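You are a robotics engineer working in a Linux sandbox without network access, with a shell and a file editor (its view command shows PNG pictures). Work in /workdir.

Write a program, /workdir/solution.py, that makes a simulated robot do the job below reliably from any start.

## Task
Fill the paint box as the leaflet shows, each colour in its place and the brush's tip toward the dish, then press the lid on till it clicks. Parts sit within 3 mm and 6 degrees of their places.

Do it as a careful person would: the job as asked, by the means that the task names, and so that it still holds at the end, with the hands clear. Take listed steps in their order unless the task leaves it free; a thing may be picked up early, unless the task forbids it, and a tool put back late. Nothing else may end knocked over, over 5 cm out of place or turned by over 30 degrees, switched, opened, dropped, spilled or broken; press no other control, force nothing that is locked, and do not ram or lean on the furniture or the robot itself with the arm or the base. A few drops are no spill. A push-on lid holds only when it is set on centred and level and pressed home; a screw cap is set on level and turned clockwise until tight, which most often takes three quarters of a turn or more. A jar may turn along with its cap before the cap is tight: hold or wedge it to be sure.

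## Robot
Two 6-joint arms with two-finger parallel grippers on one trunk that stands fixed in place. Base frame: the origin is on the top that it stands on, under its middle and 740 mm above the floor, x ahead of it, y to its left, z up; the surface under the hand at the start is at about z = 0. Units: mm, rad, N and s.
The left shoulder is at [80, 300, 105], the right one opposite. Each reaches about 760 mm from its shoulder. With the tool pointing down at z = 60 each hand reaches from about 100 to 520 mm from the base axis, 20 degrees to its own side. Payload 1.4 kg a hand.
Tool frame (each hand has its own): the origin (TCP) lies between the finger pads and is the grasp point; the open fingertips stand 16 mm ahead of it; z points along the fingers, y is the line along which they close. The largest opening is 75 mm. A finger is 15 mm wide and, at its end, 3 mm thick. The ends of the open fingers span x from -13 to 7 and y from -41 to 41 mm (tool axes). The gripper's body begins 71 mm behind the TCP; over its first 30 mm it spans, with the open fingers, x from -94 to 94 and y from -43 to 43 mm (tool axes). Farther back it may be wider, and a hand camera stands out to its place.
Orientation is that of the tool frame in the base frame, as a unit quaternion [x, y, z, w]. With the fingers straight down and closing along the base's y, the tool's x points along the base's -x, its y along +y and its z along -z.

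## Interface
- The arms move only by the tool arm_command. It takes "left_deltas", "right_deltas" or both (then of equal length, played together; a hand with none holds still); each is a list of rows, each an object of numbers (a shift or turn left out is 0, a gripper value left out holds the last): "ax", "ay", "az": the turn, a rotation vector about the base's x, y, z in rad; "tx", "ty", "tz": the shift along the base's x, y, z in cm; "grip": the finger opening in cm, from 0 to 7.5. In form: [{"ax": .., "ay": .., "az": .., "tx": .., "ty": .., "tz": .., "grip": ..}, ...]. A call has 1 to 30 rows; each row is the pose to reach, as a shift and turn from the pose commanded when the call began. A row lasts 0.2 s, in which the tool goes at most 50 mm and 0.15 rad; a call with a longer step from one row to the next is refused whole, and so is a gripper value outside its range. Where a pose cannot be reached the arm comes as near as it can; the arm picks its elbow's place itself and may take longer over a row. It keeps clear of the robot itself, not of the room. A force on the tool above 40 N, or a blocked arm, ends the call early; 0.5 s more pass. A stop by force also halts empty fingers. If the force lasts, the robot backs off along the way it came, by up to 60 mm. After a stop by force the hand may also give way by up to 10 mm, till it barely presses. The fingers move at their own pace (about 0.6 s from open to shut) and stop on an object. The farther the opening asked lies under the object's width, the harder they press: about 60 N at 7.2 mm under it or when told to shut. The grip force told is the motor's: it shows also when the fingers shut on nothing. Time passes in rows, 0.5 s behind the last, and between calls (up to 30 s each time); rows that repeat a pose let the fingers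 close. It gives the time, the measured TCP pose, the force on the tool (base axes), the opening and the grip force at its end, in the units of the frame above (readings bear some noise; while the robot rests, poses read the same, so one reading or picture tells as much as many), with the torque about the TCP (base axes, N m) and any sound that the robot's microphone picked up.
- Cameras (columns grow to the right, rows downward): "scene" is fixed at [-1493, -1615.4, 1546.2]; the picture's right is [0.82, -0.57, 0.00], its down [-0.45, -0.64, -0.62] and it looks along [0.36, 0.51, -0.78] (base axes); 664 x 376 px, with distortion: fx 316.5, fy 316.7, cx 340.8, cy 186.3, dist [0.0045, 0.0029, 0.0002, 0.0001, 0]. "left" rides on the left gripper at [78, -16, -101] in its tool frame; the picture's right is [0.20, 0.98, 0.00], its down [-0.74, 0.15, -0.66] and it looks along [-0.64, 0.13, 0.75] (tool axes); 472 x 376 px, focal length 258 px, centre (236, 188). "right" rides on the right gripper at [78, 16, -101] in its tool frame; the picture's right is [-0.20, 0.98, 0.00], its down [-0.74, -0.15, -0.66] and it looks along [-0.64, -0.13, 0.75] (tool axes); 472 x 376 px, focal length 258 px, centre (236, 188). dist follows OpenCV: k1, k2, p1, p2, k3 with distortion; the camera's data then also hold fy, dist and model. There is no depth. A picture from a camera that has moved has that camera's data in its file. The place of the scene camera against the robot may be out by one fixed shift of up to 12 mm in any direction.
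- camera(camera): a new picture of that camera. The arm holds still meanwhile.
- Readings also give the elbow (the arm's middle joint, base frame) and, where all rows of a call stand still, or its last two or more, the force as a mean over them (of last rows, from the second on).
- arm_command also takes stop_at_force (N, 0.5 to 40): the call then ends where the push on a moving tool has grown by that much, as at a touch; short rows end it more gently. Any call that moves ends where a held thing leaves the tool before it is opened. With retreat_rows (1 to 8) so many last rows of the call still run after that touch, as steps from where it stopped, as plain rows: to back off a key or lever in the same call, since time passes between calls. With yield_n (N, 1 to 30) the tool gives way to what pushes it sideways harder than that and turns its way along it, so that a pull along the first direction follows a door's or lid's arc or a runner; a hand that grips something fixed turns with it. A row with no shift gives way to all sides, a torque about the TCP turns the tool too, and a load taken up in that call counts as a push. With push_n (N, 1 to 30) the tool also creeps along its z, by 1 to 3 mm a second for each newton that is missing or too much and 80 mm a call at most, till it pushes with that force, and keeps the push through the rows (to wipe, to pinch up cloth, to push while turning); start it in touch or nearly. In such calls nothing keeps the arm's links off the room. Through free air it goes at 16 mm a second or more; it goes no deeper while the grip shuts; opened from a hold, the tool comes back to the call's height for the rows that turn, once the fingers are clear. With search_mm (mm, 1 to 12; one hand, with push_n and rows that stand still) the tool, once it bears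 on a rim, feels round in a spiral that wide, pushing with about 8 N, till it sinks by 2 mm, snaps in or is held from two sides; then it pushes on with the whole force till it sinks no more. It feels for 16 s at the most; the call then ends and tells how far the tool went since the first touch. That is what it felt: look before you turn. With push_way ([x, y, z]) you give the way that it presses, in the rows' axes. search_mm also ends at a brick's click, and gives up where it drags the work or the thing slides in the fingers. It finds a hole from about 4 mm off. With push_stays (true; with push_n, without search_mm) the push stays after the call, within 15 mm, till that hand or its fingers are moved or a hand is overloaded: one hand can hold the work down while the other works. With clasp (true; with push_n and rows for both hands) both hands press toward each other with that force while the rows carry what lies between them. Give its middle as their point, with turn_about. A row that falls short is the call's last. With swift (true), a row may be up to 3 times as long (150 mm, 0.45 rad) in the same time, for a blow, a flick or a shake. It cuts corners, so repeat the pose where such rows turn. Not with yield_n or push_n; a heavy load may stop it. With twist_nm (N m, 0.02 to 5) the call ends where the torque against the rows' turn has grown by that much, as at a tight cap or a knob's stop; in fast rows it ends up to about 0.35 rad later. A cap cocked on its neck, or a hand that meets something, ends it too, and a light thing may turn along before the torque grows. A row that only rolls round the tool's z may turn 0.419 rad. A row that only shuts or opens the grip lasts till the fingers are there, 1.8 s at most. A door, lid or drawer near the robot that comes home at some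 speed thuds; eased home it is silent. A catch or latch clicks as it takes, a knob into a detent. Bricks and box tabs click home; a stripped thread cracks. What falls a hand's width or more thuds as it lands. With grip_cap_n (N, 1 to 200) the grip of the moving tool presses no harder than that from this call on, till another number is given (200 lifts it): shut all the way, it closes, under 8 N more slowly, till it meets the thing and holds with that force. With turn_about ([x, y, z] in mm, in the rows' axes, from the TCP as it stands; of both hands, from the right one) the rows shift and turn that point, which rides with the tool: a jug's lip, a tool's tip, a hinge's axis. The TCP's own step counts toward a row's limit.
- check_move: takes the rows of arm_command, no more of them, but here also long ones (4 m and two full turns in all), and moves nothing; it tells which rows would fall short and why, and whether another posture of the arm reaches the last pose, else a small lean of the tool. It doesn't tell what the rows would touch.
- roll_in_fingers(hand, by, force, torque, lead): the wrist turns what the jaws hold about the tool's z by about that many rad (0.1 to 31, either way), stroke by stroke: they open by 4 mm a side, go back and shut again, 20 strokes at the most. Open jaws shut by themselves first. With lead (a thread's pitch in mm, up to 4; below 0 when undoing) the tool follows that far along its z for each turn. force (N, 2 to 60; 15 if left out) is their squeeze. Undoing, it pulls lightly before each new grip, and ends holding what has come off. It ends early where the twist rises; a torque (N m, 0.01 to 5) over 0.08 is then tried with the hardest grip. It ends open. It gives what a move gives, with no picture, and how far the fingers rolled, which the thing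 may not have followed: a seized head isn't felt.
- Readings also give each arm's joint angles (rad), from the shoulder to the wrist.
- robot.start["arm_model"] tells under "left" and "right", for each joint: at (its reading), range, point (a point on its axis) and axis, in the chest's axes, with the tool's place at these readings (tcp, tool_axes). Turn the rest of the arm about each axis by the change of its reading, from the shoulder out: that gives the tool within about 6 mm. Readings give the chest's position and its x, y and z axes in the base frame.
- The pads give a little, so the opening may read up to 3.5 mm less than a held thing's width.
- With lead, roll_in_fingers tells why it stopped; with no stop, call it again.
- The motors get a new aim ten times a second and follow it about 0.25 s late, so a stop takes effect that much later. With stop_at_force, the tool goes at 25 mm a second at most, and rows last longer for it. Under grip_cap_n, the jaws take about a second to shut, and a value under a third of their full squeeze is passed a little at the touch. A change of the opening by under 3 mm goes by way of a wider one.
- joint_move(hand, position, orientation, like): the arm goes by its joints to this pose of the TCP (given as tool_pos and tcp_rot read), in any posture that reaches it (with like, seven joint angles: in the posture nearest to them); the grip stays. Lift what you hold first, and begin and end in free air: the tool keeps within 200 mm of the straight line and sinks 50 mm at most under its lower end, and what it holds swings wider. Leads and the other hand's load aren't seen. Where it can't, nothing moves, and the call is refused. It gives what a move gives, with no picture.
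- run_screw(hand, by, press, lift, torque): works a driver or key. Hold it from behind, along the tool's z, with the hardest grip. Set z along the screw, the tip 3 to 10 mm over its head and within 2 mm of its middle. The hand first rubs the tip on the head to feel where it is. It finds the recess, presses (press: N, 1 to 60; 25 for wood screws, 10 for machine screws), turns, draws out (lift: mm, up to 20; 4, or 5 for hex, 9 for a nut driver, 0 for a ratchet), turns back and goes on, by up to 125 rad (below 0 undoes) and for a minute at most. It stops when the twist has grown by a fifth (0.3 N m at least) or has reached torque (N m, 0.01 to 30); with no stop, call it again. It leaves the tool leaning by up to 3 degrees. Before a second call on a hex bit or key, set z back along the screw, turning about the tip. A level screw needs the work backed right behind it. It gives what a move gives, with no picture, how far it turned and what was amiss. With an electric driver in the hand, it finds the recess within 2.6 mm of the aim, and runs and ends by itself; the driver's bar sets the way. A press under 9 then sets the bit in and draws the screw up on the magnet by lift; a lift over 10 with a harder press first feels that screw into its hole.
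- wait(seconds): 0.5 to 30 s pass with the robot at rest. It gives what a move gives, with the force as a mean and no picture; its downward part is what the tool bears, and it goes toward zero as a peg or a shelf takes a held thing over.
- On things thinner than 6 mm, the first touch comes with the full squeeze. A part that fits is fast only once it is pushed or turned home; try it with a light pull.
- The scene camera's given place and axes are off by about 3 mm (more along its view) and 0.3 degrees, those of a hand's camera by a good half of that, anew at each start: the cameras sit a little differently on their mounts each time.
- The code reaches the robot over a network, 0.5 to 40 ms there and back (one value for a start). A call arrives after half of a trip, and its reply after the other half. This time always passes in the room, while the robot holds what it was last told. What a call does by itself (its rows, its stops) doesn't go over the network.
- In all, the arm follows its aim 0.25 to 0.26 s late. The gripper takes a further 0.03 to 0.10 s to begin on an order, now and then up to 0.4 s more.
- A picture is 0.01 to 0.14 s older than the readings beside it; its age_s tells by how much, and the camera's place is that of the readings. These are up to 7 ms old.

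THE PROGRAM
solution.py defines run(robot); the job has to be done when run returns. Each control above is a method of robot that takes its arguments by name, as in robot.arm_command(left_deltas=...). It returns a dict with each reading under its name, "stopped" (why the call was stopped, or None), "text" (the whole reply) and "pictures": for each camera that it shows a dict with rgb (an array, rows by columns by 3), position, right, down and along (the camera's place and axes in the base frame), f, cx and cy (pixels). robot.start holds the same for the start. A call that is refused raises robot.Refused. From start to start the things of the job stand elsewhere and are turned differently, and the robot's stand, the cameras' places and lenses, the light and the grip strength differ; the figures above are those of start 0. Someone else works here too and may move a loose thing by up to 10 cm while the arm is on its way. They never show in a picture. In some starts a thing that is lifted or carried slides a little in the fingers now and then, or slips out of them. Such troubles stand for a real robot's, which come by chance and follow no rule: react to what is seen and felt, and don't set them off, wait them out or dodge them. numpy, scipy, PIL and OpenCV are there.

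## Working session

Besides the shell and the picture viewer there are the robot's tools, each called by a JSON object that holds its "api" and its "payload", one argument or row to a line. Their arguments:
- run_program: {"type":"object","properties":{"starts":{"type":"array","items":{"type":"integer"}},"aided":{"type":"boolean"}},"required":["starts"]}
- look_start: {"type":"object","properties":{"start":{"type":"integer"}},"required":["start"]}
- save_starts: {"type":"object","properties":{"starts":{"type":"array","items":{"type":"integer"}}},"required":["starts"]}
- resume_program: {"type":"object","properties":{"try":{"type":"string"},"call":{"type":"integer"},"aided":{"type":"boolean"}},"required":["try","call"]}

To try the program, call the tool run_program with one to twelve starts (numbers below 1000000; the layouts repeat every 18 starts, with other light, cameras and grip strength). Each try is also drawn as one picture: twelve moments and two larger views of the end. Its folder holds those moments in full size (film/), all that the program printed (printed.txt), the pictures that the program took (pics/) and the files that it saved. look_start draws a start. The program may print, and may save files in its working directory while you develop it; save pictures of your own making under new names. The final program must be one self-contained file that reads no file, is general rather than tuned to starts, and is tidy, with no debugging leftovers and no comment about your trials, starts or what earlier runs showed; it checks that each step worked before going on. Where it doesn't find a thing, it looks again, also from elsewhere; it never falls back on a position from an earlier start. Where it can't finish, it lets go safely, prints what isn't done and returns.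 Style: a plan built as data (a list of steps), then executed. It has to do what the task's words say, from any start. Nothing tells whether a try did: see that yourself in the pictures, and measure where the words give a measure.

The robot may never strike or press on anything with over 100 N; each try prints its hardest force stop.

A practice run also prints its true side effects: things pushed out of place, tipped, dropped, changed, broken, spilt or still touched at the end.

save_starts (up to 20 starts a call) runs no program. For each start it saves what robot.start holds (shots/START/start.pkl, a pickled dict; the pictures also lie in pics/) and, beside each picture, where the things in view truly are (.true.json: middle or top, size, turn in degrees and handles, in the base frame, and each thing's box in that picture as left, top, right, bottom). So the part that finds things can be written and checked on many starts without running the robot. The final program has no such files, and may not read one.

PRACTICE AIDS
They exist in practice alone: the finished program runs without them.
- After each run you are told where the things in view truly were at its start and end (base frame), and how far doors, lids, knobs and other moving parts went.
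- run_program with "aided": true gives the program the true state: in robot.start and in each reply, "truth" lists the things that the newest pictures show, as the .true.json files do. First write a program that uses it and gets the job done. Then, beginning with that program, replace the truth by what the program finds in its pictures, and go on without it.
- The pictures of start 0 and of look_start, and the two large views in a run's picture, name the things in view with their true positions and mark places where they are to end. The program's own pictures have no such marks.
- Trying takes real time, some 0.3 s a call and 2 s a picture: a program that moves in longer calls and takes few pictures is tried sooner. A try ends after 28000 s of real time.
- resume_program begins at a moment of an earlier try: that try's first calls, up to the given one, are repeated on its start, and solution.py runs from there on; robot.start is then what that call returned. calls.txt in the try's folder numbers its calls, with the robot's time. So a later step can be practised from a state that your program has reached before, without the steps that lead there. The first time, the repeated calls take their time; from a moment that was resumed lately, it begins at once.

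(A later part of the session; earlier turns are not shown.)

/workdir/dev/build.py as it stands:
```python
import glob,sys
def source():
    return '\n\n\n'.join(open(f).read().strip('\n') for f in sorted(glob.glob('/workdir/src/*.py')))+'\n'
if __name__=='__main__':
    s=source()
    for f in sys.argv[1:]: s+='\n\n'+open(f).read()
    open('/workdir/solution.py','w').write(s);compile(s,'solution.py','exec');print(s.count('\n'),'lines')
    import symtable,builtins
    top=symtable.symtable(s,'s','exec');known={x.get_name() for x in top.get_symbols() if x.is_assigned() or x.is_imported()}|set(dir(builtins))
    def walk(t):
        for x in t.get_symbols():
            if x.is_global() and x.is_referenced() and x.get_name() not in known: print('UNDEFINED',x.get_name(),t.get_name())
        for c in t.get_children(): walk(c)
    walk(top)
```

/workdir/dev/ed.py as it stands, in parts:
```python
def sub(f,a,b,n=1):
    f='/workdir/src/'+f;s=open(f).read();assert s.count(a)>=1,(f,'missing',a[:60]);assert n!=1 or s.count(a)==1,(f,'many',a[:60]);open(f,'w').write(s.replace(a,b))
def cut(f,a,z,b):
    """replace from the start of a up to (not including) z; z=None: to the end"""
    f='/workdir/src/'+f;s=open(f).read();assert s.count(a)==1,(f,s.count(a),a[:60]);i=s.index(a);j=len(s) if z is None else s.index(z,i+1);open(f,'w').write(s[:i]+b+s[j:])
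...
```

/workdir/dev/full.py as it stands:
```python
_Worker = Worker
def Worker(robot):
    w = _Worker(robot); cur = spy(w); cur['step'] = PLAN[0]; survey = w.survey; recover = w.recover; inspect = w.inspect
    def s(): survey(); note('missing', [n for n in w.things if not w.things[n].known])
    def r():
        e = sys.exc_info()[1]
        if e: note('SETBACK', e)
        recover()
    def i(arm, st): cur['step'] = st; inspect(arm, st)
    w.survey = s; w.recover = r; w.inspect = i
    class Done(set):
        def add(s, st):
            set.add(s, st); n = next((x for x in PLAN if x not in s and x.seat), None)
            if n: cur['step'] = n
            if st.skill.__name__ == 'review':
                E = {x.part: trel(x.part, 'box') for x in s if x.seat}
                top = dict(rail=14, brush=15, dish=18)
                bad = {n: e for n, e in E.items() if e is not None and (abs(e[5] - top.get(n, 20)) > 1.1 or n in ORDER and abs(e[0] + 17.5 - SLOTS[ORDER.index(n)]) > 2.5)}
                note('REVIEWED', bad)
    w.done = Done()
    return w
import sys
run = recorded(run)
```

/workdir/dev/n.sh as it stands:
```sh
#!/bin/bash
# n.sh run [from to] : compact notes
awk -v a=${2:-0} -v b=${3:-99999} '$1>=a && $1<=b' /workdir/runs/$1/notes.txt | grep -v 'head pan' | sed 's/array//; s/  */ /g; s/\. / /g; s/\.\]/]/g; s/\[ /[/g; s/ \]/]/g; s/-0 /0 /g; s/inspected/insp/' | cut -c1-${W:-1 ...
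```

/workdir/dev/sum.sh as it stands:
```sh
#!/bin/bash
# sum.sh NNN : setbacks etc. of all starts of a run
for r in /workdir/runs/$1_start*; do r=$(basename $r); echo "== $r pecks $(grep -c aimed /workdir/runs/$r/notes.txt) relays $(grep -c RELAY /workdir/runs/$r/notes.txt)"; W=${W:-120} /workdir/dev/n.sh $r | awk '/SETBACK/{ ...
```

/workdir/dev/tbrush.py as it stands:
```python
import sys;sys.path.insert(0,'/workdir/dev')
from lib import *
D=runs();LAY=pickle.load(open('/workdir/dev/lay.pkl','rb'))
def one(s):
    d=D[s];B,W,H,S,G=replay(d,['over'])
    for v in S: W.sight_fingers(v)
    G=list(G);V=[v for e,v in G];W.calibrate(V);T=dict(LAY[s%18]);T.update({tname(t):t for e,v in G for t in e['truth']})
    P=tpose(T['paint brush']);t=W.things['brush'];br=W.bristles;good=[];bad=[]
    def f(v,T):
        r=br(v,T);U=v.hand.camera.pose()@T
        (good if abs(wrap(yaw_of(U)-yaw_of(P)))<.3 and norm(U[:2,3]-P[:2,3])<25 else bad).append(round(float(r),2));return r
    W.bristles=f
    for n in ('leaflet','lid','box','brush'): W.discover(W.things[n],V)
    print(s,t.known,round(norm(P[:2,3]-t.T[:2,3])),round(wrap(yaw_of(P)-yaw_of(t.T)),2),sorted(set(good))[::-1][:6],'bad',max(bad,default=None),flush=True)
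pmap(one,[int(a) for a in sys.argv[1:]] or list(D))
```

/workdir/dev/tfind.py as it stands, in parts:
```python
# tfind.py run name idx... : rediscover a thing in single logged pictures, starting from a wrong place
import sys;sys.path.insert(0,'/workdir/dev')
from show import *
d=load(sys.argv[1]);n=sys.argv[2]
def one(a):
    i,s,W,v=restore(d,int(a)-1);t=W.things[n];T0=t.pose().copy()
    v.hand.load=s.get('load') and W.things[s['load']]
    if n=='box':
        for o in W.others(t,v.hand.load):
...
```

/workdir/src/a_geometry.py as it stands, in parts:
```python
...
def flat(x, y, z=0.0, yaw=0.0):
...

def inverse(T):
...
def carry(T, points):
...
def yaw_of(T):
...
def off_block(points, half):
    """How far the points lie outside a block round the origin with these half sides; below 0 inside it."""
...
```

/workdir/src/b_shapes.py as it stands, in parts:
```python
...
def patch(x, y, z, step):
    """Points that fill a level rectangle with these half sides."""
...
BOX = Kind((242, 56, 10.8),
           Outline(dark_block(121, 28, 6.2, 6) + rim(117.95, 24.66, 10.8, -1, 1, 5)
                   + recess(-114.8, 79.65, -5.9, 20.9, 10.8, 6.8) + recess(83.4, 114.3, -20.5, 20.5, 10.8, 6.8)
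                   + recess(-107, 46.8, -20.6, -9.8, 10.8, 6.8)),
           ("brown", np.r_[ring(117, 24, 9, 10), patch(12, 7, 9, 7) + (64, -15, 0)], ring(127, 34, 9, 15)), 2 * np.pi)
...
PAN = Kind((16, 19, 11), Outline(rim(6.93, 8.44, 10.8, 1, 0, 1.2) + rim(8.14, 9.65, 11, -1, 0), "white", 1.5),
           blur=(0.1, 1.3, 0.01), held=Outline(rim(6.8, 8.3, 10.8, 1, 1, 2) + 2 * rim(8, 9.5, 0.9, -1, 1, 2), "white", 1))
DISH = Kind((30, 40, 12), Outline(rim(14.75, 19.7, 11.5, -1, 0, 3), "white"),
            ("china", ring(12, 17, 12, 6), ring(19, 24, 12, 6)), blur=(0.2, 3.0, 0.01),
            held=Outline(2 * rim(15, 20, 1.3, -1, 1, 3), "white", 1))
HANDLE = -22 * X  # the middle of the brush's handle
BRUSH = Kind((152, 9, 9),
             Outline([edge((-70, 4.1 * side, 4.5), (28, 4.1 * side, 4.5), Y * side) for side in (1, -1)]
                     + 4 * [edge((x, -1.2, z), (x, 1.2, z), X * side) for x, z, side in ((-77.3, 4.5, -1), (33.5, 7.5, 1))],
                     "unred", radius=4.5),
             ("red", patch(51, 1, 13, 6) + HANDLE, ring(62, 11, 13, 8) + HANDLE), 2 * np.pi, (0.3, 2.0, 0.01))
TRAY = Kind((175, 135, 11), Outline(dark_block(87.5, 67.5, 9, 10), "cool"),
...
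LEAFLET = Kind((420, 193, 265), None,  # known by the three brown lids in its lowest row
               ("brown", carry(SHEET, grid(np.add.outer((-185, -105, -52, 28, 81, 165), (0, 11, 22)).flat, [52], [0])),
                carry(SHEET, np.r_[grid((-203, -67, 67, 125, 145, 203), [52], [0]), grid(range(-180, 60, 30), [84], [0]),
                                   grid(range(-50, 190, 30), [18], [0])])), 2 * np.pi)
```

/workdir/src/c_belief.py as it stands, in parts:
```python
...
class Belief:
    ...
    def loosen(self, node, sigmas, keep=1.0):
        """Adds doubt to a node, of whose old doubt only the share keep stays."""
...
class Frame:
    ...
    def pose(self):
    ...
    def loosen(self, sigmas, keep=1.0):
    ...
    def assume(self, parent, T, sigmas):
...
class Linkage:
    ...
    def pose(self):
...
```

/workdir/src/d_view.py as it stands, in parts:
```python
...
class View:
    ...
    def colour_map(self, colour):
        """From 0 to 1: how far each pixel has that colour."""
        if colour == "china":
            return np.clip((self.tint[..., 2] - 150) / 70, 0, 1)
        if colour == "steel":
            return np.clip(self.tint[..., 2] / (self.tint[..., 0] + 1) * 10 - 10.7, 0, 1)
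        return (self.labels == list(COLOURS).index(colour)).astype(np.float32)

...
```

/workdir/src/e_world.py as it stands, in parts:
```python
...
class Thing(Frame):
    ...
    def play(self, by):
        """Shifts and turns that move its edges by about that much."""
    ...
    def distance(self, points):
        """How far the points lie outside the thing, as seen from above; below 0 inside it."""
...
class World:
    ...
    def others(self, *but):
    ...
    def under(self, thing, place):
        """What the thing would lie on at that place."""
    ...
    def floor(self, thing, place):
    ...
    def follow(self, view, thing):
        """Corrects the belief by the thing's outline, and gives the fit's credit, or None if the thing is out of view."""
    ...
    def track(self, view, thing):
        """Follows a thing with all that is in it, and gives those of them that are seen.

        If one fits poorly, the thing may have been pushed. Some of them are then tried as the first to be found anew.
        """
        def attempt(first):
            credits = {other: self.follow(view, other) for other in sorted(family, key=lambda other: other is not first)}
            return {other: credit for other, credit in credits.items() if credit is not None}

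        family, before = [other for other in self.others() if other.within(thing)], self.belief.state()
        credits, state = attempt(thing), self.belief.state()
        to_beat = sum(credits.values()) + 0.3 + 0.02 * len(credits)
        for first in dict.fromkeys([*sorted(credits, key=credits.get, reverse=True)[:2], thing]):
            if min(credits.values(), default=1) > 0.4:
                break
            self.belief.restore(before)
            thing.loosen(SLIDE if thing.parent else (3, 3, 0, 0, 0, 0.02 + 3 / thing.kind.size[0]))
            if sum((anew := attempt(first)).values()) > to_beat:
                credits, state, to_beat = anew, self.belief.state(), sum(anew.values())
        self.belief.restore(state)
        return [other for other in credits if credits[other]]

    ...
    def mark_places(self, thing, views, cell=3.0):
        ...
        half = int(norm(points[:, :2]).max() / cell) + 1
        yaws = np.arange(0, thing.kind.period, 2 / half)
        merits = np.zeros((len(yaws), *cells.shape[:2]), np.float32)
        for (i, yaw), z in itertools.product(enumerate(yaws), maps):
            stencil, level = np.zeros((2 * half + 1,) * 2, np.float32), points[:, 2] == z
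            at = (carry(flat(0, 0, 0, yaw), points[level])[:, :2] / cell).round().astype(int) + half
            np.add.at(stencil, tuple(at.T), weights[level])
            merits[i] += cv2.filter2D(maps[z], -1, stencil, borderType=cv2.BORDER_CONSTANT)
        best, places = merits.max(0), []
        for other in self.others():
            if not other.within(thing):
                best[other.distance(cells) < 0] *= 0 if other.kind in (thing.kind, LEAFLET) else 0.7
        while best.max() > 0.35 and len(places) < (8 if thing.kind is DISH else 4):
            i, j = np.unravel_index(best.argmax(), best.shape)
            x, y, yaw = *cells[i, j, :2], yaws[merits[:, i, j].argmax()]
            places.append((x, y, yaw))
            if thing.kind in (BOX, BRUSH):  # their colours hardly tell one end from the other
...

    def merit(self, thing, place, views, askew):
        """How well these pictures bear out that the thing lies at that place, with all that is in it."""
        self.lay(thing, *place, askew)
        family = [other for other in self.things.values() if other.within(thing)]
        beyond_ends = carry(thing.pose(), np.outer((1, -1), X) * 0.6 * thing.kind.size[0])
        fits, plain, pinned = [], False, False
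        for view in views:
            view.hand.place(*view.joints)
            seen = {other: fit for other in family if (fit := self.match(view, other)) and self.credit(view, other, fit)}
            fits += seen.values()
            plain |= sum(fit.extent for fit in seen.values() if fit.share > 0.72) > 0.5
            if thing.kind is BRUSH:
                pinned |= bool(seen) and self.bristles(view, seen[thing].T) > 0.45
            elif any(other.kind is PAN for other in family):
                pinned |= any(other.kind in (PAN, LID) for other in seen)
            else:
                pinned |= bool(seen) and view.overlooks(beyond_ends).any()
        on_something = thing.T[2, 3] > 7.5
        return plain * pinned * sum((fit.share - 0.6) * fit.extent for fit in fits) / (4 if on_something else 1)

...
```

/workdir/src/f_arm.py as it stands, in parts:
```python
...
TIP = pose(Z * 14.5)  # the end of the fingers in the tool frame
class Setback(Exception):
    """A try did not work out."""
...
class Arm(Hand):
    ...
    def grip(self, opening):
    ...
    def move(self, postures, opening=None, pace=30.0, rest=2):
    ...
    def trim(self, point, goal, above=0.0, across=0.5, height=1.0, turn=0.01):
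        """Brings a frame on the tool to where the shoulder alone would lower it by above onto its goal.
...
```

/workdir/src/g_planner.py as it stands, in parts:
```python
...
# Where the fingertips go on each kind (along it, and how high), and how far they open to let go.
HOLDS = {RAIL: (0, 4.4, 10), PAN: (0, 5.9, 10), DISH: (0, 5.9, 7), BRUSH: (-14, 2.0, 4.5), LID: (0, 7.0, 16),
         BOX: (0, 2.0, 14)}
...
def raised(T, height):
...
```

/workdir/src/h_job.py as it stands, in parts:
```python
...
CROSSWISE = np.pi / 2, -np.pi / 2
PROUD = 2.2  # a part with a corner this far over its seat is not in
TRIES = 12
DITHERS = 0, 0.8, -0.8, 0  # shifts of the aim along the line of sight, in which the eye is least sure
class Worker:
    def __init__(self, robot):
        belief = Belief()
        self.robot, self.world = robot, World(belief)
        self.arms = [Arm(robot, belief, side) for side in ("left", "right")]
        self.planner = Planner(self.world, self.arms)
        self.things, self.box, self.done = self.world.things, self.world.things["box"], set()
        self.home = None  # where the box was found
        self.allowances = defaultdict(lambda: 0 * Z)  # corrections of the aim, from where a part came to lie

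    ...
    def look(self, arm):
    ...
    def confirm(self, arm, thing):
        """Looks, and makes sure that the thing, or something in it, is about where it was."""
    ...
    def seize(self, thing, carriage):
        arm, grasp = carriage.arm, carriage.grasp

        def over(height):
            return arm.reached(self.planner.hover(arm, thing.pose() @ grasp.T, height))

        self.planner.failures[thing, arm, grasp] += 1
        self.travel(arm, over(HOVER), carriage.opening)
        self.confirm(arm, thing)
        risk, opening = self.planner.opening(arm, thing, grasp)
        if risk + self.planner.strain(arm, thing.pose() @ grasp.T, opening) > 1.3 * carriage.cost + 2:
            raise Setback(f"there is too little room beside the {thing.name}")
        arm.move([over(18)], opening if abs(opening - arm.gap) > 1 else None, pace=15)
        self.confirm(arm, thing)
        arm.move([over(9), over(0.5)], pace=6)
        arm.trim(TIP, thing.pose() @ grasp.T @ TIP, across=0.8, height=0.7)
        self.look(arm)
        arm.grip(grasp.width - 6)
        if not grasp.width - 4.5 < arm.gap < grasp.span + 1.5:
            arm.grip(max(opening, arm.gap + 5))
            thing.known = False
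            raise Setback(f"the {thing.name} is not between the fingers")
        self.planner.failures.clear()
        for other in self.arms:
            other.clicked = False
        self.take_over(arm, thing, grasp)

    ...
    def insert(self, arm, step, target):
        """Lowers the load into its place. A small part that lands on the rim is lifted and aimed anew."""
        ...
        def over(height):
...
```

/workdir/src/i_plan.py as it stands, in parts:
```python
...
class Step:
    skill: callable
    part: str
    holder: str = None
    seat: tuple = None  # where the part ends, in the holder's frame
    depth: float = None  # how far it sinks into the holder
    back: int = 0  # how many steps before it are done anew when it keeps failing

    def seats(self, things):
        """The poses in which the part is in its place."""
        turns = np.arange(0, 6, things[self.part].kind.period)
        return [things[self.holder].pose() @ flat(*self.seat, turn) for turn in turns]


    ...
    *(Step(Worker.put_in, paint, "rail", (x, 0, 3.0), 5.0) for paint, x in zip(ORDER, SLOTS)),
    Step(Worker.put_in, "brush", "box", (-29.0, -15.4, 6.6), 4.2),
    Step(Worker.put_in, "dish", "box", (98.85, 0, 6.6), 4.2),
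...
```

View /tmp/a.png

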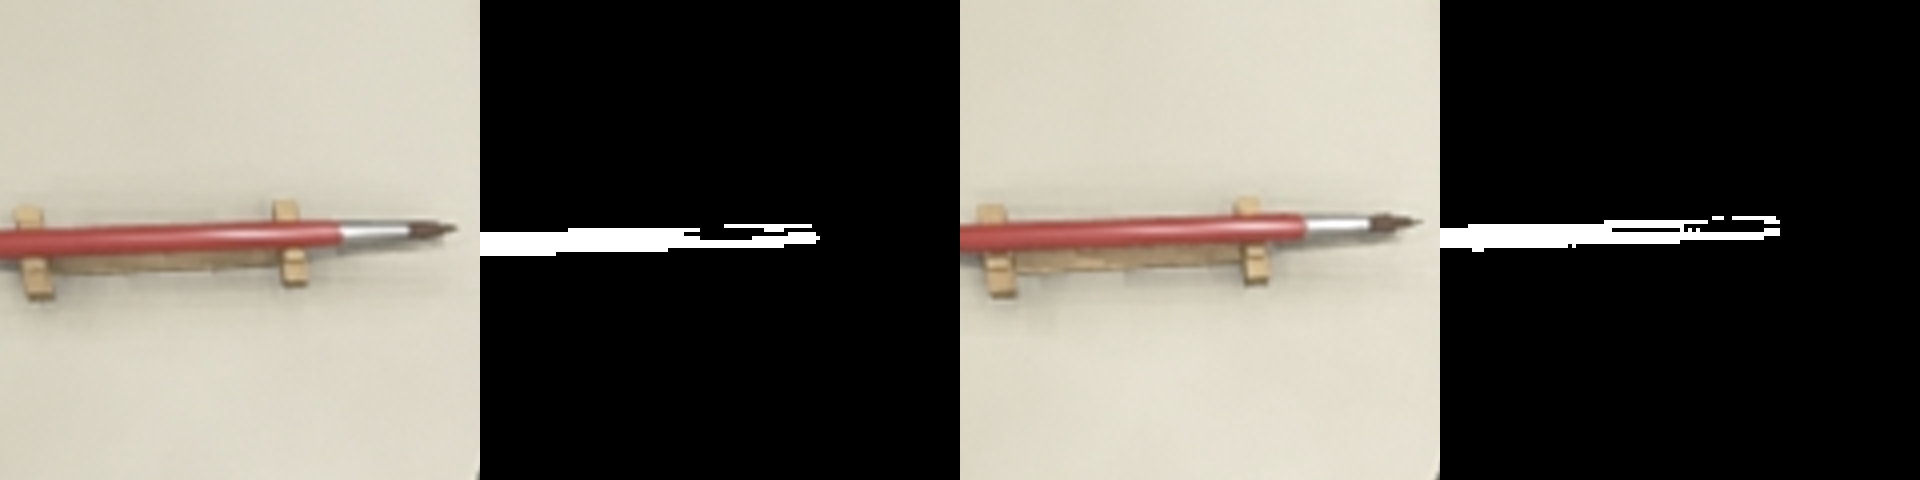

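```bash
cd /workdir && cat dev/ed.py; cat > /tmp/e.py <<'EOF'
import sys;sys.path.insert(0,'/workdir/dev')
from ed import *
cut('e_world','        best, places = merits.max(0), []','    def merit(self','''        best, peaks = merits.max(0), []
        for other in self.others(thing):
            best *= other.kind not in (thing.kind, LEAFLET) or other.distance(cells) > 0
        while best.max() > 0.35 and len(peaks) < 16:
            i, j = np.unravel_index(best.argmax(), best.shape)
            x, y, yaw = *cells[i, j, :2], yaws[merits[:, i, j].argmax()]
            peaks.append((best[i, j] * (0.7 if self.under(thing, cells[i, j]) else 1), x, y, yaw))
            if thing.kind in (BOX, BRUSH):  # their colours hardly tell one end from the other
                peaks.append((peaks[-1][0], *carry(flat(x, y, 0, yaw), 2 * HANDLE * (thing.kind is BRUSH))[:2], yaw + np.pi))
            best[off_block(carry(inverse(flat(x, y, 0, yaw)), cells), np.divide(thing.kind.size, 2)) < 8] = 0
        return [place for _, *place in sorted(peaks, reverse=True)[:8 if thing.kind is DISH else 4]]

''')
sub('d_view','''        return (self.labels ==''','''        if colour == "lacquer":
            red, green, blue = np.moveaxis(self.tint, 2, 0)
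            return np.clip((red - green - abs(green - blue)) / (red + 20) / 0.15 - 1, 0, 1)
        return (self.labels ==''')
sub('b_shapes','("red", patch(51','("lacquer", patch(51')
sub('g_planner','BRUSH: (-14, 2.0, 4.5)','BRUSH: (-14, 0.5, 4.5)')
cut('h_job','        arm.move([over(18)], opening','        self.planner.failures.clear()','''        top = thing.kind.size[2] - HOLDS[thing.kind][1]
        arm.move([over(top + 9)], opening if abs(opening - arm.gap) > 1 else None, pace=12)
        self.confirm(arm, thing)
        if top > 6:
            arm.move([over(top + 4)], pace=6)
        for height in (top + 3, -1.2 * min(self.misses[thing], 2)):
            arm.trim(TIP, raised(thing.pose() @ grasp.T @ TIP, height), across=0.8, height=1.5 if height > 0 else 0.7)
        self.look(arm)
        arm.grip(grasp.width - 6)
        if not grasp.width - 4.5 < arm.gap < grasp.span + 1.5:
            arm.grip(max(opening, arm.gap + 5))
            self.misses[thing] += 1
            thing.loosen(thing.play(1.5))
            raise Setback(f"the {thing.name} is not between the fingers")
''')
sub('h_job','''        self.allowances =''','''        self.misses = Counter()  # how often the fingers have shut past a thing
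        self.allowances =''')
EOF
python3 /tmp/e.py; python3 dev/tfind.py 023_start6 brush 718 723 727 731 735 799 804 812 816 820 825; python3 dev/tbrush.py | cut -c1-40 | sort -n | awk '{printf "%s %s %s %s; ",$1,$2,$3,$4}'
```

```text
def sub(f,a,b,n=1):
    f='/workdir/src/'+f;s=open(f).read();assert s.count(a)>=1,(f,'missing',a[:60]);assert n!=1 or s.count(a)==1,(f,'many',a[:60]);open(f,'w').write(s.replace(a,b))
def cut(f,a,z,b):
    """replace from the start of a up to (not including) z; z=None: to the end"""
    f='/workdir/src/'+f;s=open(f).read();assert s.count(a)==1,(f,s.count(a),a[:60]);i=s.index(a);j=len(s) if z is None else s.index(z,i+1);open(f,'w').write(s[:i]+b+s[j:])
def app(f,b): open('/workdir/src/'+f,'a').write(b)
718 None False; 723 None False; 727 None False; 731 None False; 735 None True [475.8 379.2  13.6] -104.0; 799 None False; 804 None False; 812 None False; 816 None False; 820 None False; 825 None False
0 True 5 -0.01; 1 True 5 -0.0; 2 True 9 -0.01; 3 True 13 -0.02; 4 True 10 -0.03; 5 True 14 -0.03; 7 True 6 0.01; 8 True 1 0.02; 9 True 3 0.02; 10 True 15 0.04; 11 True 9 -0.02; 12 True 15 0.03; 13 True 28 -0.05; 14 True 4 -0.02; 15 True 7 0.02; 16 True 14 -0.01; 17 True 11 0.01; 18 True 4 -0.0; 19 True 4 -0.0; Traceback (most recent call last):
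  File "/tmp/e.py", line 3, in <module>
    cut('e_world','        best, places = merits.max(0), []','    def merit(self','''        best, peaks = merits.max(0), []
    ~~~^^^^^^^^^^^^^^^^^^^^^^^^^^^^^^^^^^^^^^^^^^^^^^^^^^^^^^^^^^^^^^^^^^^^^^^^^^^^^^^^^^^^^^^^^^^^^^^^^^^^^^^^^^^^^^^^^^^^^
            for other in self.others(thing):
            ^^^^^^^^^^^^^^^^^^^^^^^^^^^^^^^^
    ...<9 lines>...
    
    
    ''')
    ^^^^
  File "/workdir/dev/ed.py", line 5, in cut
    f='/workdir/src/'+f;s=open(f).read();assert s.count(a)==1,(f,s.count(a),a[:60]);i=s.index(a);j=len(s) if z is None else s.index(z,i+1);open(f,'w').write(s[:i]+b+s[j:])
                          ~~~~^^^
FileNotFoundError: [Errno 2] No such file or directory: '/workdir/src/e_world'
```

```bash
cd /workdir && sed -i "s#f='/workdir/src/'+f;#f='/workdir/src/'+f.removesuffix('.py')+'.py';#" dev/ed.py && cat >> /tmp/e.py <<'EOF'
cut('e_world','        length, width, _ = thing.kind.size\n        z, doubt','    def visible','''        z, rest = self.floor(thing, (x, y, 0)), self.things["rest"]
        doubt = thing.play(4)[2:5] if askew or z > 4 else [0.15, 0.002, 0.002]
        if thing.kind is BRUSH and not (rest.known and rest.distance((x, y, 0)) > 0):
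            z, doubt[0] = max(z, 8.5), 3.0
        thing.assume(None, flat(x, y, z, yaw), (3, 3, *doubt, min(0.02 + 3 / thing.kind.size[0], 0.1)))

''')
sub('e_world','''                    self.follow(view, other)
        return True''','''                    self.follow(view, other)
        rest = self.things["rest"]
        if thing.kind is BRUSH and not rest.known:
            rest.T, rest.known = flat(*carry(thing.T, HANDLE)[:2], 0, yaw_of(thing.T)), True
        return True''')
cut('h_job','        brush, rest = self.things["brush"]','        self.home = self.box.pose()','')
EOF
python3 /tmp/e.py; python3 dev/tfind.py 023_start6 brush 718 723 727 731 735 799 804 812 816 820 825; python3 dev/tbrush.py | cut -c1-40 | sort -n | awk '{printf "%s %s %s %s; ",$1,$2,$3,$4}'
```

```text
718 None True [480.5 379.9   6.4] -103.3; 723 None True [480.6 380.7   8.9] -103.2; 727 None False; 731 None False; 735 None True [479.8 380.6   8. ] -103.1; 799 None True [482.1 377.7   7.2] -103.2; 804 None True [482.2 378.5   9.3] -103.3; 812 None False; 816 None True [481.5 378.6   8. ] -103.0; 820 None True [481.3 378.6   7.5] -102.1; 825 None False
0 True 5 -0.01; 1 True 5 -0.0; 2 True 9 -0.01; 3 True 13 -0.02; 4 True 10 -0.03; 5 True 14 -0.03; 7 True 6 0.0; 8 True 1 0.02; 9 True 3 0.02; 10 True 14 0.04; 11 True 9 -0.02; 12 True 16 0.04; 13 True 28 -0.05; 14 True 3 -0.02; 15 True 7 0.01; 16 True 14 -0.01; 17 True 11 0.01; 18 True 4 -0.0; 19 True 5 -0.0; 
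```

```bash
cd /workdir && cat > /tmp/e.py <<'EOF'
import sys;sys.path.insert(0,'/workdir/dev')
from ed import *
sub('e_world','''            credits = {other: self.follow(view, other) for other in sorted(family, key=lambda other: other is not first)}
''','''            order = sorted(family, key=lambda other: (other is not first, other.kind is not PAN))
            credits = {other: self.follow(view, other) for other in order}
''')
sub('e_world','credits, state = attempt(thing), self','credits, state = attempt(None), self')
sub('e_world','''        If one fits poorly, the thing may have been pushed. Some of them are then tried as the first to be found anew.
''','''        Pans go first, as their colours make them hard to mistake. If one of the things fits poorly, all may have
        been pushed. Some of them are then tried as the first to be found anew.
''')
sub('h_job','PROUD = 2.2  # a part with a corner this far over its seat is not in\n','')
sub('h_job','< PROUD','< step.proud',2)
sub('i_plan','''    back: int''','''    proud: float = 2.2  # with a corner this far over its seat, it is not in
    back: int''')
sub('i_plan','(-29.0, -15.4, 6.6), 4.2)','(-29.0, -15.4, 6.6), 4.2, proud=4.0)')
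EOF
python3 /tmp/e.py; python3 dev/ttrack.py 023_start3 023_start5 023_start8 023_start9 023_start4 023_start10 | grep moved; python3 dev/build.py dev/rec.py dev/full.py; python3 dev/dry.py 0 2 | tail -8
```

```text
023_start3 15 moved unasked 0 ok 15 lost 0 wrong [] 0.22 s
023_start8 31 moved unasked 0 ok 29 lost 0 wrong [] 0.25 s
023_start5 41 moved unasked 0 ok 38 lost 0 wrong [] 0.28 s
023_start9 43 moved unasked 0 ok 43 lost 0 wrong [] 0.22 s
023_start4 43 moved unasked 0 ok 42 lost 0 wrong [1091] 0.28 s
023_start10 40 moved unasked 0 ok 36 lost 0 wrong [232] 0.24 s
1987 lines
The paint box is filled and its lid has clicked shut.
2 288 calls 24 s
The paint box is filled and its lid has clicked shut.
0 292 calls 29 s
```

{"api": "run_program", "payload": {
  "starts": [3,6,36,37,38,43,48,49,50,51,52,53],
  "aided": true
}}

```text
start 3: the program ran to its end; ended at 1148 s after 839 calls; force stops 0; side effects: none; picture: runs/024_start3/film.png
truly, at the start (base frame, mm): paint box middle [241.0, 189.0, 5.0], turned 85.0 degrees; pan rail middle [334.0, 154.0, 4.0], turned -91.0 degrees; yellow paint pan middle [456.0, 289.0, 6.0], turned -26.0 degrees; red paint pan middle [394.0, 481.0, 6.0], turned -48.0 degrees; paint brush middle [393.0, 352.0, 13.0], turned -94.0 degrees; paint box lid middle [415.0, 107.0, 10.0], turned -87.0 degrees; brush rest middle [394.0, 374.0, 6.0], turned -94.0 degrees; paint box leaflet middle [593.0, 195.0, 133.0], turned -90.0 degrees; paint pan tray middle [249.0, 440.0, 6.0], turned -90.0 degrees; paint pan tray middle [249.0, -50.0, 6.0], turned -90.0 degrees
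truly, at the end (base frame, mm): paint box middle [241.0, 191.0, 5.0], turned 87.0 degrees; paint box lid middle [241.0, 191.0, 15.0], turned -93.0 degrees; grey paint pan middle [276.0, 390.0, 10.0], turned -83.0 degrees; paint pan tray middle [249.0, 440.0, 6.0], turned -90.0 degrees; brush rest middle [394.0, 374.0, 6.0], turned -94.0 degrees; paint pan tray middle [250.0, -49.0, 6.0], turned -90.0 degrees; paint box leaflet middle [593.0, 195.0, 133.0], turned -90.0 degrees
The paint box is filled and its lid has clicked shut.
calls 839 pics 181 cpu 111

start 6: the program ran to its end; ended at 1396 s after 1021 calls; force stops 0; side effects: none; picture: runs/024_start6/film.png
truly, at the start (base frame, mm): paint box middle [294.0, 145.0, 5.0], turned -90.0 degrees; pan rail middle [371.0, 151.0, 4.0], turned -94.0 degrees; orange paint pan middle [375.0, 19.0, 6.0], turned -78.0 degrees; red paint pan middle [349.0, 290.0, 6.0], turned 91.0 degrees; pink paint pan middle [161.0, -94.0, 6.0], turned 162.0 degrees; purple paint pan middle [404.0, -57.0, 6.0], turned 35.0 degrees; teal paint pan middle [213.0, 96.0, 6.0], turned -82.0 degrees; green paint pan middle [166.0, -226.0, 6.0], turned 177.0 degrees; brown paint pan middle [121.0, -93.0, 6.0], turned 116.0 degrees; black paint pan middle [322.0, 404.0, 10.0], turned -20.0 degrees; mixing dish middle [462.0, -62.0, 6.0], turned -5.0 degrees; paint brush middle [487.0, 368.0, 13.0], turned -105.0 degrees; paint box lid middle [456.0, 103.0, 10.0], turned -88.0 degrees; grey paint pan middle [326.0, 340.0, 10.0], turned -83.0 degrees; brush rest middle [493.0, 390.0, 6.0], turned -105.0 degrees; paint pan tray middle [299.0, 390.0, 6.0], turned -90.0 degrees
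truly, at the end (base frame, mm): paint box middle [293.0, 146.0, 5.0], turned -90.0 degrees; paint box lid middle [293.0, 146.0, 15.0], turned -90.0 degrees; paint pan tray middle [299.0, 390.0, 6.0], turned -90.0 degrees; grey paint pan middle [326.0, 340.0, 10.0], turned -83.0 degrees; brush rest middle [493.0, 390.0, 6.0], turned -105.0 degrees; paint pan tray middle [299.0, -100.0, 6.0], turned -90.0 degrees
The paint box is filled and its lid has clicked shut.
calls 1021 pics 199 cpu 116

start 36: the simulator could not run this start; take another

start 37: the simulator could not run this start; take another

start 38: the program ran to its end; ended at 1478 s after 1120 calls; force stops 0; side effects: none; picture: runs/024_start38/film.png
truly, at the start (base frame, mm): paint box middle [234.0, 186.0, 5.0], turned 6.0 degrees; pan rail middle [500.0, 357.0, 4.0], turned -89.0 degrees; mixing dish middle [380.0, 107.0, 6.0], turned -72.0 degrees; paint brush middle [421.0, 332.0, 13.0], turned -90.0 degrees; paint box lid middle [468.0, 88.0, 10.0], turned 80.0 degrees; brush rest middle [421.0, 354.0, 6.0], turned -90.0 degrees; grey paint pan middle [326.0, 340.0, 10.0], turned -83.0 degrees; paint pan tray middle [299.0, 390.0, 6.0], turned -90.0 degrees; paint pan tray middle [299.0, -100.0, 6.0], turned -90.0 degrees; paint box leaflet middle [634.0, 92.0, 133.0], turned -91.0 degrees
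truly, at the end (base frame, mm): paint box lid middle [215.0, 181.0, 15.0], turned -173.0 degrees; paint pan tray middle [299.0, 390.0, 6.0], turned -90.0 degrees; grey paint pan middle [326.0, 340.0, 10.0], turned -83.0 degrees; brush rest middle [420.0, 354.0, 6.0], turned -90.0 degrees; paint pan tray middle [299.0, -100.0, 6.0], turned -90.0 degrees
The paint box is filled and its lid has clicked shut.
calls 1120 pics 223 cpu 120

start 43: the program ran to its end; ended at 2372 s after 1726 calls; force stops 0; side effects: none; picture: runs/024_start43/film.png
truly, at the start (base frame, mm): paint box middle [192.0, 187.0, 5.0], turned -177.0 degrees; pan rail middle [396.0, 153.0, 4.0], turned -94.0 degrees; yellow paint pan middle [345.0, 235.0, 6.0], turned 179.0 degrees; blue paint pan middle [325.0, 418.0, 6.0], turned -2.0 degrees; teal paint pan middle [589.0, 383.0, 6.0], turned -135.0 degrees; green paint pan middle [462.0, -100.0, 6.0], turned -53.0 degrees; mixing dish middle [425.0, -195.0, 6.0], turned -177.0 degrees; paint brush middle [422.0, 407.0, 13.0], turned -89.0 degrees; paint box lid middle [461.0, 119.0, 10.0], turned -91.0 degrees; brush rest middle [421.0, 429.0, 6.0], turned -89.0 degrees; paint pan tray middle [244.0, 413.0, 6.0], turned -82.0 degrees; paint pan tray middle [299.0, -100.0, 6.0], turned -90.0 degrees; paint box leaflet middle [622.0, 111.0, 133.0], turned -85.0 degrees
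truly, at the end (base frame, mm): paint box middle [192.0, 121.0, 5.0], turned 176.0 degrees; pan rail middle [209.0, 112.0, 10.0], turned -4.0 degrees; yellow paint pan middle [294.0, 106.0, 15.0], turned 177.0 degrees; orange paint pan middle [275.0, 108.0, 15.0], turned 176.0 degrees; red paint pan middle [256.0, 109.0, 15.0], turned 176.0 degrees; pink paint pan middle [237.0, 110.0, 15.0], turned -4.0 degrees; purple paint pan middle [218.0, 109.0, 19.0], turned 175.0 degrees; blue paint pan middle [200.0, 113.0, 17.0], turned -4.0 degrees; teal paint pan middle [180.0, 114.0, 17.0], turned 176.0 degrees; green paint pan middle [162.0, 116.0, 15.0], turned -4.0 degrees; brown paint pan middle [142.0, 117.0, 15.0], turned -3.0 degrees; black paint pan middle [124.0, 119.0, 15.0], turned 177.0 degrees; mixing dish middle [94.0, 128.0, 12.0], turned -4.0 degrees; paint brush middle [223.0, 135.0, 11.0], turned 176.0 degrees; paint box lid middle [318.0, 207.0, 10.0], turned -28.0 degrees; paint pan tray middle [244.0, 413.0, 6.0], turned -82.0 degrees
Stopped, as the purple is nowhere to be seen. Not done: put in purple, review box, put in lid, press home lid.
calls 1726 pics 298 cpu 176

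start 48: the simulator could not run this start; take another

start 49: the simulator could not run this start; take another

start 50: the program ran to its end; ended at 1548 s after 1137 calls; force stops 0; side effects: none; picture: runs/024_start50/film.png
truly, at the start (base frame, mm): paint box middle [290.0, 30.0, 5.0], turned -89.0 degrees; pan rail middle [376.0, 41.0, 4.0], turned -93.0 degrees; yellow paint pan middle [478.0, 202.0, 6.0], turned 164.0 degrees; orange paint pan middle [362.0, -230.0, 6.0], turned -141.0 degrees; green paint pan middle [396.0, -146.0, 6.0], turned -66.0 degrees; brown paint pan middle [342.0, -364.0, 6.0], turned -95.0 degrees; black paint pan middle [362.0, 214.0, 6.0], turned 162.0 degrees; mixing dish middle [457.0, -174.0, 6.0], turned -147.0 degrees; paint brush middle [443.0, 306.0, 13.0], turned -87.0 degrees; paint box lid middle [456.0, 43.0, 10.0], turned -87.0 degrees; brush rest middle [442.0, 328.0, 6.0], turned -87.0 degrees; paint pan tray middle [284.0, 288.0, 6.0], turned -62.0 degrees; paint pan tray middle [277.0, -223.0, 6.0], turned -83.0 degrees; paint box leaflet middle [618.0, 59.0, 133.0], turned -87.0 degrees
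truly, at the end (base frame, mm): paint box lid middle [289.0, 32.0, 15.0], turned -88.0 degrees; paint pan tray middle [283.0, 289.0, 6.0], turned -62.0 degrees; paint pan tray middle [277.0, -223.0, 6.0], turned -83.0 degrees
The paint box is filled and its lid has clicked shut.
calls 1137 pics 213 cpu 124

start 51: the program did not end by itself; ended at 72 s after 60 calls; force stops 0; side effects: none; picture: runs/024_start51/film.png
truly, at the start (base frame, mm): paint box middle [310.0, 226.0, 5.0], turned -88.0 degrees; pan rail middle [379.0, 260.0, 4.0], turned -90.0 degrees; blue paint pan middle [406.0, 350.0, 6.0], turned 160.0 degrees; teal paint pan middle [424.0, 523.0, 6.0], turned 173.0 degrees; mixing dish middle [462.0, -57.0, 6.0], turned 157.0 degrees; paint brush middle [473.0, 410.0, 13.0], turned -82.0 degrees; paint box lid middle [450.0, 185.0, 10.0], turned -97.0 degrees; brush rest middle [470.0, 432.0, 6.0], turned -82.0 degrees; paint box leaflet middle [617.0, 198.0, 133.0], turned -89.0 degrees; paint pan tray middle [187.0, 499.0, 6.0], turned -75.0 degrees; paint pan tray middle [272.0, -26.0, 6.0], turned -71.0 degrees
truly, at the end (base frame, mm): paint box middle [310.0, 226.0, 5.0], turned -88.0 degrees; red paint pan middle [194.0, 294.0, 6.0], turned -54.0 degrees; teal paint pan middle [424.0, 523.0, 6.0], turned 173.0 degrees; black paint pan middle [177.0, 600.0, 6.0], turned -166.0 degrees; paint brush middle [473.0, 410.0, 13.0], turned -82.0 degrees; paint box lid middle [450.0, 185.0, 10.0], turned -97.0 degrees; grey paint pan middle [226.0, 457.0, 10.0], turned -68.0 degrees; paint pan tray middle [187.0, 499.0, 6.0], turned -75.0 degrees; brush rest middle [470.0, 432.0, 6.0], turned -82.0 degrees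; paint pan tray middle [272.0, -26.0, 6.0], turned -71.0 degrees; paint box leaflet middle [617.0, 198.0, 133.0], turned -89.0 degrees

start 52: the simulator could not run this start; take another

start 53: the simulator could not run this start; take another
```

```bash
cd /workdir; ls runs/024_start51; cat runs/024_start51/printed.txt | tail; cat runs/024_start51/notes.txt; tail -3 runs/024_start51/calls.txt | cut -c1-200; ls runs | grep 024; df -h /workdir /tmp | tail -2; free -m; du -sh runs; dev/sum.sh 024
```

```text
calls.txt
film
film.png
notes.txt
pics
printed.txt
solution.py
58 69.4 s check_move
59 72.0 s arm_command
60 72.0 s camera
024_start3
024_start36
024_start37
024_start38
024_start43
024_start48
024_start49
024_start50
024_start51
024_start52
024_start53
024_start6
/dev/vda        252G  7.6G   74G  10% /
/dev/vda        252G  7.6G   74G  10% /
               total        used        free      shared  buff/cache   available
Mem:            3984         363        3480          13         375        3620
Swap:              0           0           0
6.1G	runs
== 024_start3 pecks 14 relays 5
60 missing ['grey']
785 REVIEWED {'brush': ([-31.2, -15.7, 4 , 1 , 2 , 18])}
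831 REPLY None ['heard: snap']
== 024_start36 pecks 0 relays 0
== 024_start37 pecks 0 relays 0
== 024_start38 pecks 25 relays 3
60 missing ['blue']
120 insp BRR (3.8, ([2.1, -0.3, 1.7, -0.1, -1.2, 0])) [-15.4 6.6 6 0 1 18]
120 ! rail notflat
542 REPLY None ["right hand out of reach, approached as far as the arm can: row 1 (row 1: the arm would meet the robot's
560 REPLY None ["right hand out of reach, approached as far as the arm can: row 1 (row 1: the arm would meet the robot's
573 REPLY None ["right hand out of reach, approached as far as the arm can: row 1 (row 1: the arm would meet the robot's
606 search blue True [123 323 0] [129.0, 323.0, 6.0]
825 insp BRB (inf, ([-2.5, -0.2, 2.9, -0.8, 14.1, -1.3])) [47.6 8.5 9 -1 21 25]
825 ! brown notflat
1060 REVIEWED {}
1112 REPLY None ['heard: snap']
== 024_start43 pecks 29 relays 5
60 missing ['yellow']
131 search yellow True [343 231 -0] [345.0, 235.0, 6.0]
451 insp BRP (inf, ([-2.8, 0.4, 2.7, 0.9, 5 , -0.9])) [-26.6 7.4 9 0 20 24]
451 ! purple notflat
572 ! teal gone
580 search teal True [588 378 -0] [589.0, 383.0, 6.0]
984 insp BRB (inf, ([-2.3, 0.6, 2.6, 0 , 0.7, -0.6])) [-31.5 -14.9 4 -1 2 19]
984 ! brush notflat
1200 REPLY None ['right hand out of reach, approached as far as the arm can: row 27 (row 27: the arm would meet the othe
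1201 insp B-D (inf, ([330.6, -390.4, -7.4, 0.2, -0.3, 1.4])) [99 1.1 6 0 0 18]
1201 ! right arm was stopped on its way
1221 REVIEWED {}
1303 down BRl [11.7 -34 22.3 -31 -25.5 6.3] F 23.6 [5.5 -28.6 10 1 29 63]
1303 ! lid does not go into its place
1367 down B-l [1.7 -36.8 27.7 -36.8 -32.4 5.4] F 26.7 [-4.8 -31.4 10 -4 34 69]
1367 ! lid does not go into its place
1416 insp B-L (8.2, ([-0.3, -1.1, 4 , 1.6, 1.6, 0.2])) [0.1 -1 5 0 3 36]
1416 ! lid notflat
1458 insp BrO (inf, ([-0.5, 3.3, 3 , 14.7, 0.2, 0.2])) [-84.8 9.1 9 0 17 25]
1458 ! orange notflat
1590 insp BRp None [-26.8 10.2 9 -1 90 28]
1590 ! purple notflat
1718 search purple False [215 109 9] [218.0, 109.0, 19.0]
== 024_start48 pecks 0 relays 0
== 024_start49 pecks 0 relays 0
== 024_start50 pecks 22 relays 2
60 missing []
106 insp BRR (3.9, ([1.4, 0.2, 1.9, 0.2, -1.2, 0.2])) [-15.9 8.3 6 0 1 18]
106 ! rail notflat
978 down B-D [0.9 -1 6.7 0.4 0.7 0.2] F 5.7 [96 -0.4 10 0 1 23]
978 ! dish does not go into its place
1059 REVIEWED {}
1067 ! lid gone
1129 REPLY None ['heard: snap']
== 024_start51 pecks 0 relays 0
== 024_start52 pecks 0 relays 0
== 024_start53 pecks 0 relays 0
== 024_start6 pecks 21 relays 2
60 missing []
109 insp BRR (4.0, ([1.5, 0.3, 2 , 0.3, -1.1, 0.1])) [-16 8 6 0 1 18]
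109 ! rail notflat
829 ! brush gone
835 search brush True [480 380 8] [487.0, 368.0, 13.0]
949 REVIEWED {}
1013 REPLY None ['heard: snap']
```

```bash
cd /workdir && ls runs/024_start36/pics | head -5; for r in $(ls runs | grep -E '^(020|023|024)'); do [ -s runs/$r/notes.txt ] && dev/n.sh $r | awk -v r=$r '/pick brush/{f=1} /pick dish/{f=0} f&&/down/{d=$0} f&&/insp/{sub(/.*down .../,"",d); sub(/.*insp .../,""); print r, d, "|", $0}' | cut -c1-150; done; dev/n.sh 024_start43 980 1460 | cut -c1-130
```

```text
000_left.json
000_left.png
000_right.json
000_right.png
000_scene.json
020_start0  [0.1 -0.1 3.3 0 -4 -0] F 4.5 [-73.5 -15 9 -1 2 20] |  (inf, ([4.8, 6.3, 1.3, 0 , 0.1, 1])) [-73.3 -16 3 -1 4 22]
020_start0  [-0.8 -0.6 2.4 -0.8 -1.6 0.1] F 9.0 [-65.4 -15.4 3 -1 90 22] |  (inf, ([0., 0., 0., 0., 0., 0])) [-65.4 -15.4 3 -1 90 22]
020_start0  [-0.7 1 3.3 -0.5 -2.6 -1.2] F 9.4 [-48.3 -14.7 2 -1 118 22] |  (inf, ([0., 0., 0., 0., 0., 0])) [-48.3 -14.7 2 -1 120 22]
020_start0  [0.7 -0.7 0.9 -0.4 -1.1 1] F 8.6 [-29.6 -16.4 3 1 130 20] |  (1.7, ([0.1, 0 , 1.4, 0 , 0.2, -0])) [-29.6 -16.4 4 0 127 17]
020_start1  [-1.4 -1.1 0.4 -0.9 1.5 0] F 5.3 [-31.2 -16.3 7 -1 2 19] |  (1.1, ([-1.4, 1.2, 0.9, 0 , 0.1, -0.1])) [-31.1 -15.3 4 1 2 18]
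020_start13  [1 0.5 3.6 -0.3 0.2 0.1] F 9.4 [-28.7 -15.3 9 0 0 19] |  (inf, ([-0.2, 0.9, 4.6, 0 , 0.1, -1.2])) [-30.6 -14.7 6 0 0 15]
020_start14  [-0.4 0.1 3 -0.3 0 -0.1] F 4.2 [-29 -15 8 0 1 18] |  (2.1, ([0.4, -0.4, 1.9, 0 , 0.2, 0])) [-29 -16 6 0 0 16]
020_start2  [0.6 -0.7 4.6 0.2 1.7 0.1] F 8.9 [-29.2 -16.6 8 0 1 19] |  (inf, ([-0.4, 4.9, 1 , 0 , 0.2, 0.3])) [-29 -14.6 6 0 6 16]
020_start2  [0 0.1 1.3 0.6 0 0.2] F 4.4 [-27.8 -16.2 6 0 4 16] |  (1.5, ([0.8, 0.2, 1.5, 0 , 0 , 0.2])) [-27.8 -16.2 6 0 0 16]
020_start7  [-0.9 -0.1 3.1 -0.2 -0.6 0] F 7.2 [-73.3 -15.7 8 0 11 20] |  (inf, ([-1.7, -1.7, -1.8, 0 , 0.6, -0.1])) [-73.3 -14.7 6 0 2 21]
023_start10  [-0.4 0.1 2.3 -0.7 1.8 -0.1] F 6.8 [-30 -16 6 0 2 19] |  (2.1, ([-0.7, -0.2, 2.1, 0 , 0 , -0.3])) [-30 -15 6 0 0 15]
023_start11  [-0.1 0.4 3.5 -0.2 -0.6 0] F 5.8 [-30.2 -16.3 7 0 0 17] |  (0.6, ([-0.6, 0.9, 0.6, 0 , 0 , 0.1])) [-30.2 -16.3 6 0 0 15]
023_start4  [-0.1 0.3 3.3 -0.6 1.4 -0.1] F 6.1 [-29.3 -14.5 7 0 1 18] |  (1.0, ([-0.2, 0.7, 0.9, 0 , 0.1, 0.2])) [-29.3 -15.5 6 0 0 15]
023_start5  [0.3 0.5 3.7 -1.1 0.3 -0.2] F 8.9 [-29.5 -15 6 0 2 17] |  (2.7, ([-0.3, -0.6, 2.5, 0 , 0.2, -0])) [-29.5 -15 6 0 0 15]
023_start5  [0.5 0.4 3.7 -1.5 -0.6 -0] F 8.5 [-29.5 -15 6 -1 1 16] |  (2.6, ([0.1, -0.2, 2.1, 0 , -0.4, -1])) [-29.5 -15 6 -1 0 15]
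023_start5  [0.1 0.4 3.2 -0.7 1.9 0.5] F 7.0 [-28.3 -14.5 6 0 1 16] |  (1.5, ([0.2, 0.1, 1.5, 0 , 0 , -0.2])) [-28.2 -15.5 6 0 0 16]
023_start8  [0.3 0.1 3.3 -0.4 0.8 -0] F 6.6 [-29 -15 8 0 2 18] |  (1.3, ([-0.4, 0.1, 1.1, 0 , 0.1, -0.1])) [-29 -15 6 0 0 15]
023_start9  [0.3 -0.3 2 0.8 2.3 0.1] F 6.7 [-29.3 -15.7 7 0 1 18] |  (1.2, ([0.3, -0.4, 1.2, 0 , 0 , -0])) [-29.3 -15.7 6 0 0 16]
024_start3  [-1.1 -0.5 4.8 1 -1 0.4] F 7.5 [-31.2 -15.7 5 1 2 18] |  (1.5, ([-1.9, -0.7, 0.8, 0 , 0.5, 0.5])) [-31.2 -15.7 4 1 2 18]
024_start38  [0.1 0.2 3.2 1.5 2.1 -0] F 8.9 [-29.4 -15.1 6 -1 2 20] |  (1.2, ([0.1, -0.1, 0.7, 0 , 0.4, -0.2])) [-30.4 -14.9 6 -1 0 15]
024_start43  [-0.9 0.7 4.7 -0.6 -2.4 0.1] F 8.3 [-31.5 -14.9 7 0 1 18] |  (inf, ([-2.3, 0.6, 2.6, 0 , 0.7, -0.6])) [-31.5 -14.9 4 -1 2 19]
024_start43  [0.3 -0.1 3.9 -1 -2.3 0.2] F 8.9 [-29.3 -15.5 7 0 1 18] |  (2.3, ([-0.5, -0.1, 2.2, 0 , -0.1, -0.5])) [-29.3 -15.5 6 0 0 15]
024_start50  [0.1 -0.8 4 -1 1.3 -0.7] F 3.9 [-28.6 -16 7 -1 1 19] |  (0.6, ([0.2, -0.5, 0.4, 0 , 0.1, 0.1])) [-28.6 -16 6 -1 0 16]
024_start6  [0 0.7 3.6 -2.3 -0.3 0.2] F 6.9 [-30 -15 6 1 2 16] |  (1.3, ([-1.1, 0.6, 1.2, 0 , 0.1, 0.1])) [-30 -15 6 1 0 15]
984 insp BRB (inf, ([-2.3, 0.6, 2.6, 0 , 0.7, -0.6])) [-31.5 -14.9 4 -1 2 19]
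984 SETBACK the brush does not lie flat in its place
991 pick brush left direct cost 4.0 grasp 0.0 9 14.0 [212 201 9]
1026 aimed B-B [-0.9 0.6 6.5 -0.4 -1.1 0]
1028 down B-B [0.3 -0.1 3.9 -1 -2.3 0.2] F 8.9 [-29.3 -15.5 7 0 1 18]
1036 insp BRB (2.3, ([-0.5, -0.1, 2.2, 0 , -0.1, -0.5])) [-29.3 -15.5 6 0 0 15]
1060 pick box left direct cost 0.0 grasp 0.0 56 72.0 [181 185 0]
1080 pick dish right direct cost 1.8 grasp 0.0 40 56.0 [418 -202 -0]
1122 aimed B-D [-0.4 -0.3 5.5 0.7 0.1 0.2]
1124 down B-- [-0.6 0.1 2.7 1.1 0.2 0.2] F 3.1 [99.2 0.4 6 0 2 19]
1127 aimed B-D [-0.9 -0.4 5.5 0.7 0.4 0.3]
1130 down B-- [-0.8 0.1 2.8 1.1 0.4 0.3] F 3.8 [99 -0.6 6 0 2 19]
1148 aimed B-D [0 -0.5 6 0.5 -0.2 0.1]
1152 down B-- [-0.7 0.1 2.7 1 -0.3 0.1] F 2.9 [99 -0.6 6 -1 1 19]
1183 aimed B-D [-0.3 -0.4 5.6 0.2 -0.6 0.1]
1185 down B-- [-0.6 0.2 2.3 0.7 -0.6 0.1] F 4.9 [99 1.1 6 0 1 19]
1200 REPLY None ['right hand out of reach, approached as far as the arm can: row 27 (row 27: the arm would meet the other arm; sho
1201 insp B-D (inf, ([330.6, -390.4, -7.4, 0.2, -0.3, 1.4])) [99 1.1 6 0 0 18]
1201 SETBACK the right arm was stopped on its way
1216 insp BRD (0.1, ([0 , 0 , -0.4, 0.3, 1.8, -0.3])) [99 1.1 6 0 0 18]
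1221 REVIEWED {}
1226 pick lid left direct cost 0.0 grasp 0.0 56 72.0 [458 114 -1]
1301 aimed b-l [8.8 -15.3 20.8 -26.7 -20 -0.1]
1303 down BRl [11.7 -34 22.3 -31 -25.5 6.3] F 23.6 [5.5 -28.6 10 1 29 63]
1303 SETBACK the lid does not go into its place
1365 aimed BRl [2.5 -35.2 26.5 -32.6 -29.4 4.7]
1367 down B-l [1.7 -36.8 27.7 -36.8 -32.4 5.4] F 26.7 [-4.8 -31.4 10 -4 34 69]
1367 SETBACK the lid does not go into its place
1406 aimed --L [-0.6 1.1 6 0.7 0.9 0]
1408 down --L [-0.6 1 3.8 0.1 0.1 0] F 10.5 [0 0 10 0 0 32]
1416 insp B-L (8.2, ([-0.3, -1.1, 4 , 1.6, 1.6, 0.2])) [0.1 -1 5 0 3 36]
1416 SETBACK the lid does not lie flat in its place
1419 pick lid left RELAY cost 0.0 grasp 0.0 56 72.0 [189 120 11]
1448 aside [315 203 -0]
1458 insp BrO (inf, ([-0.5, 3.3, 3 , 14.7, 0.2, 0.2])) [-84.8 9.1 9 0 17 25]
1458 SETBACK the orange does not lie flat in its place
```

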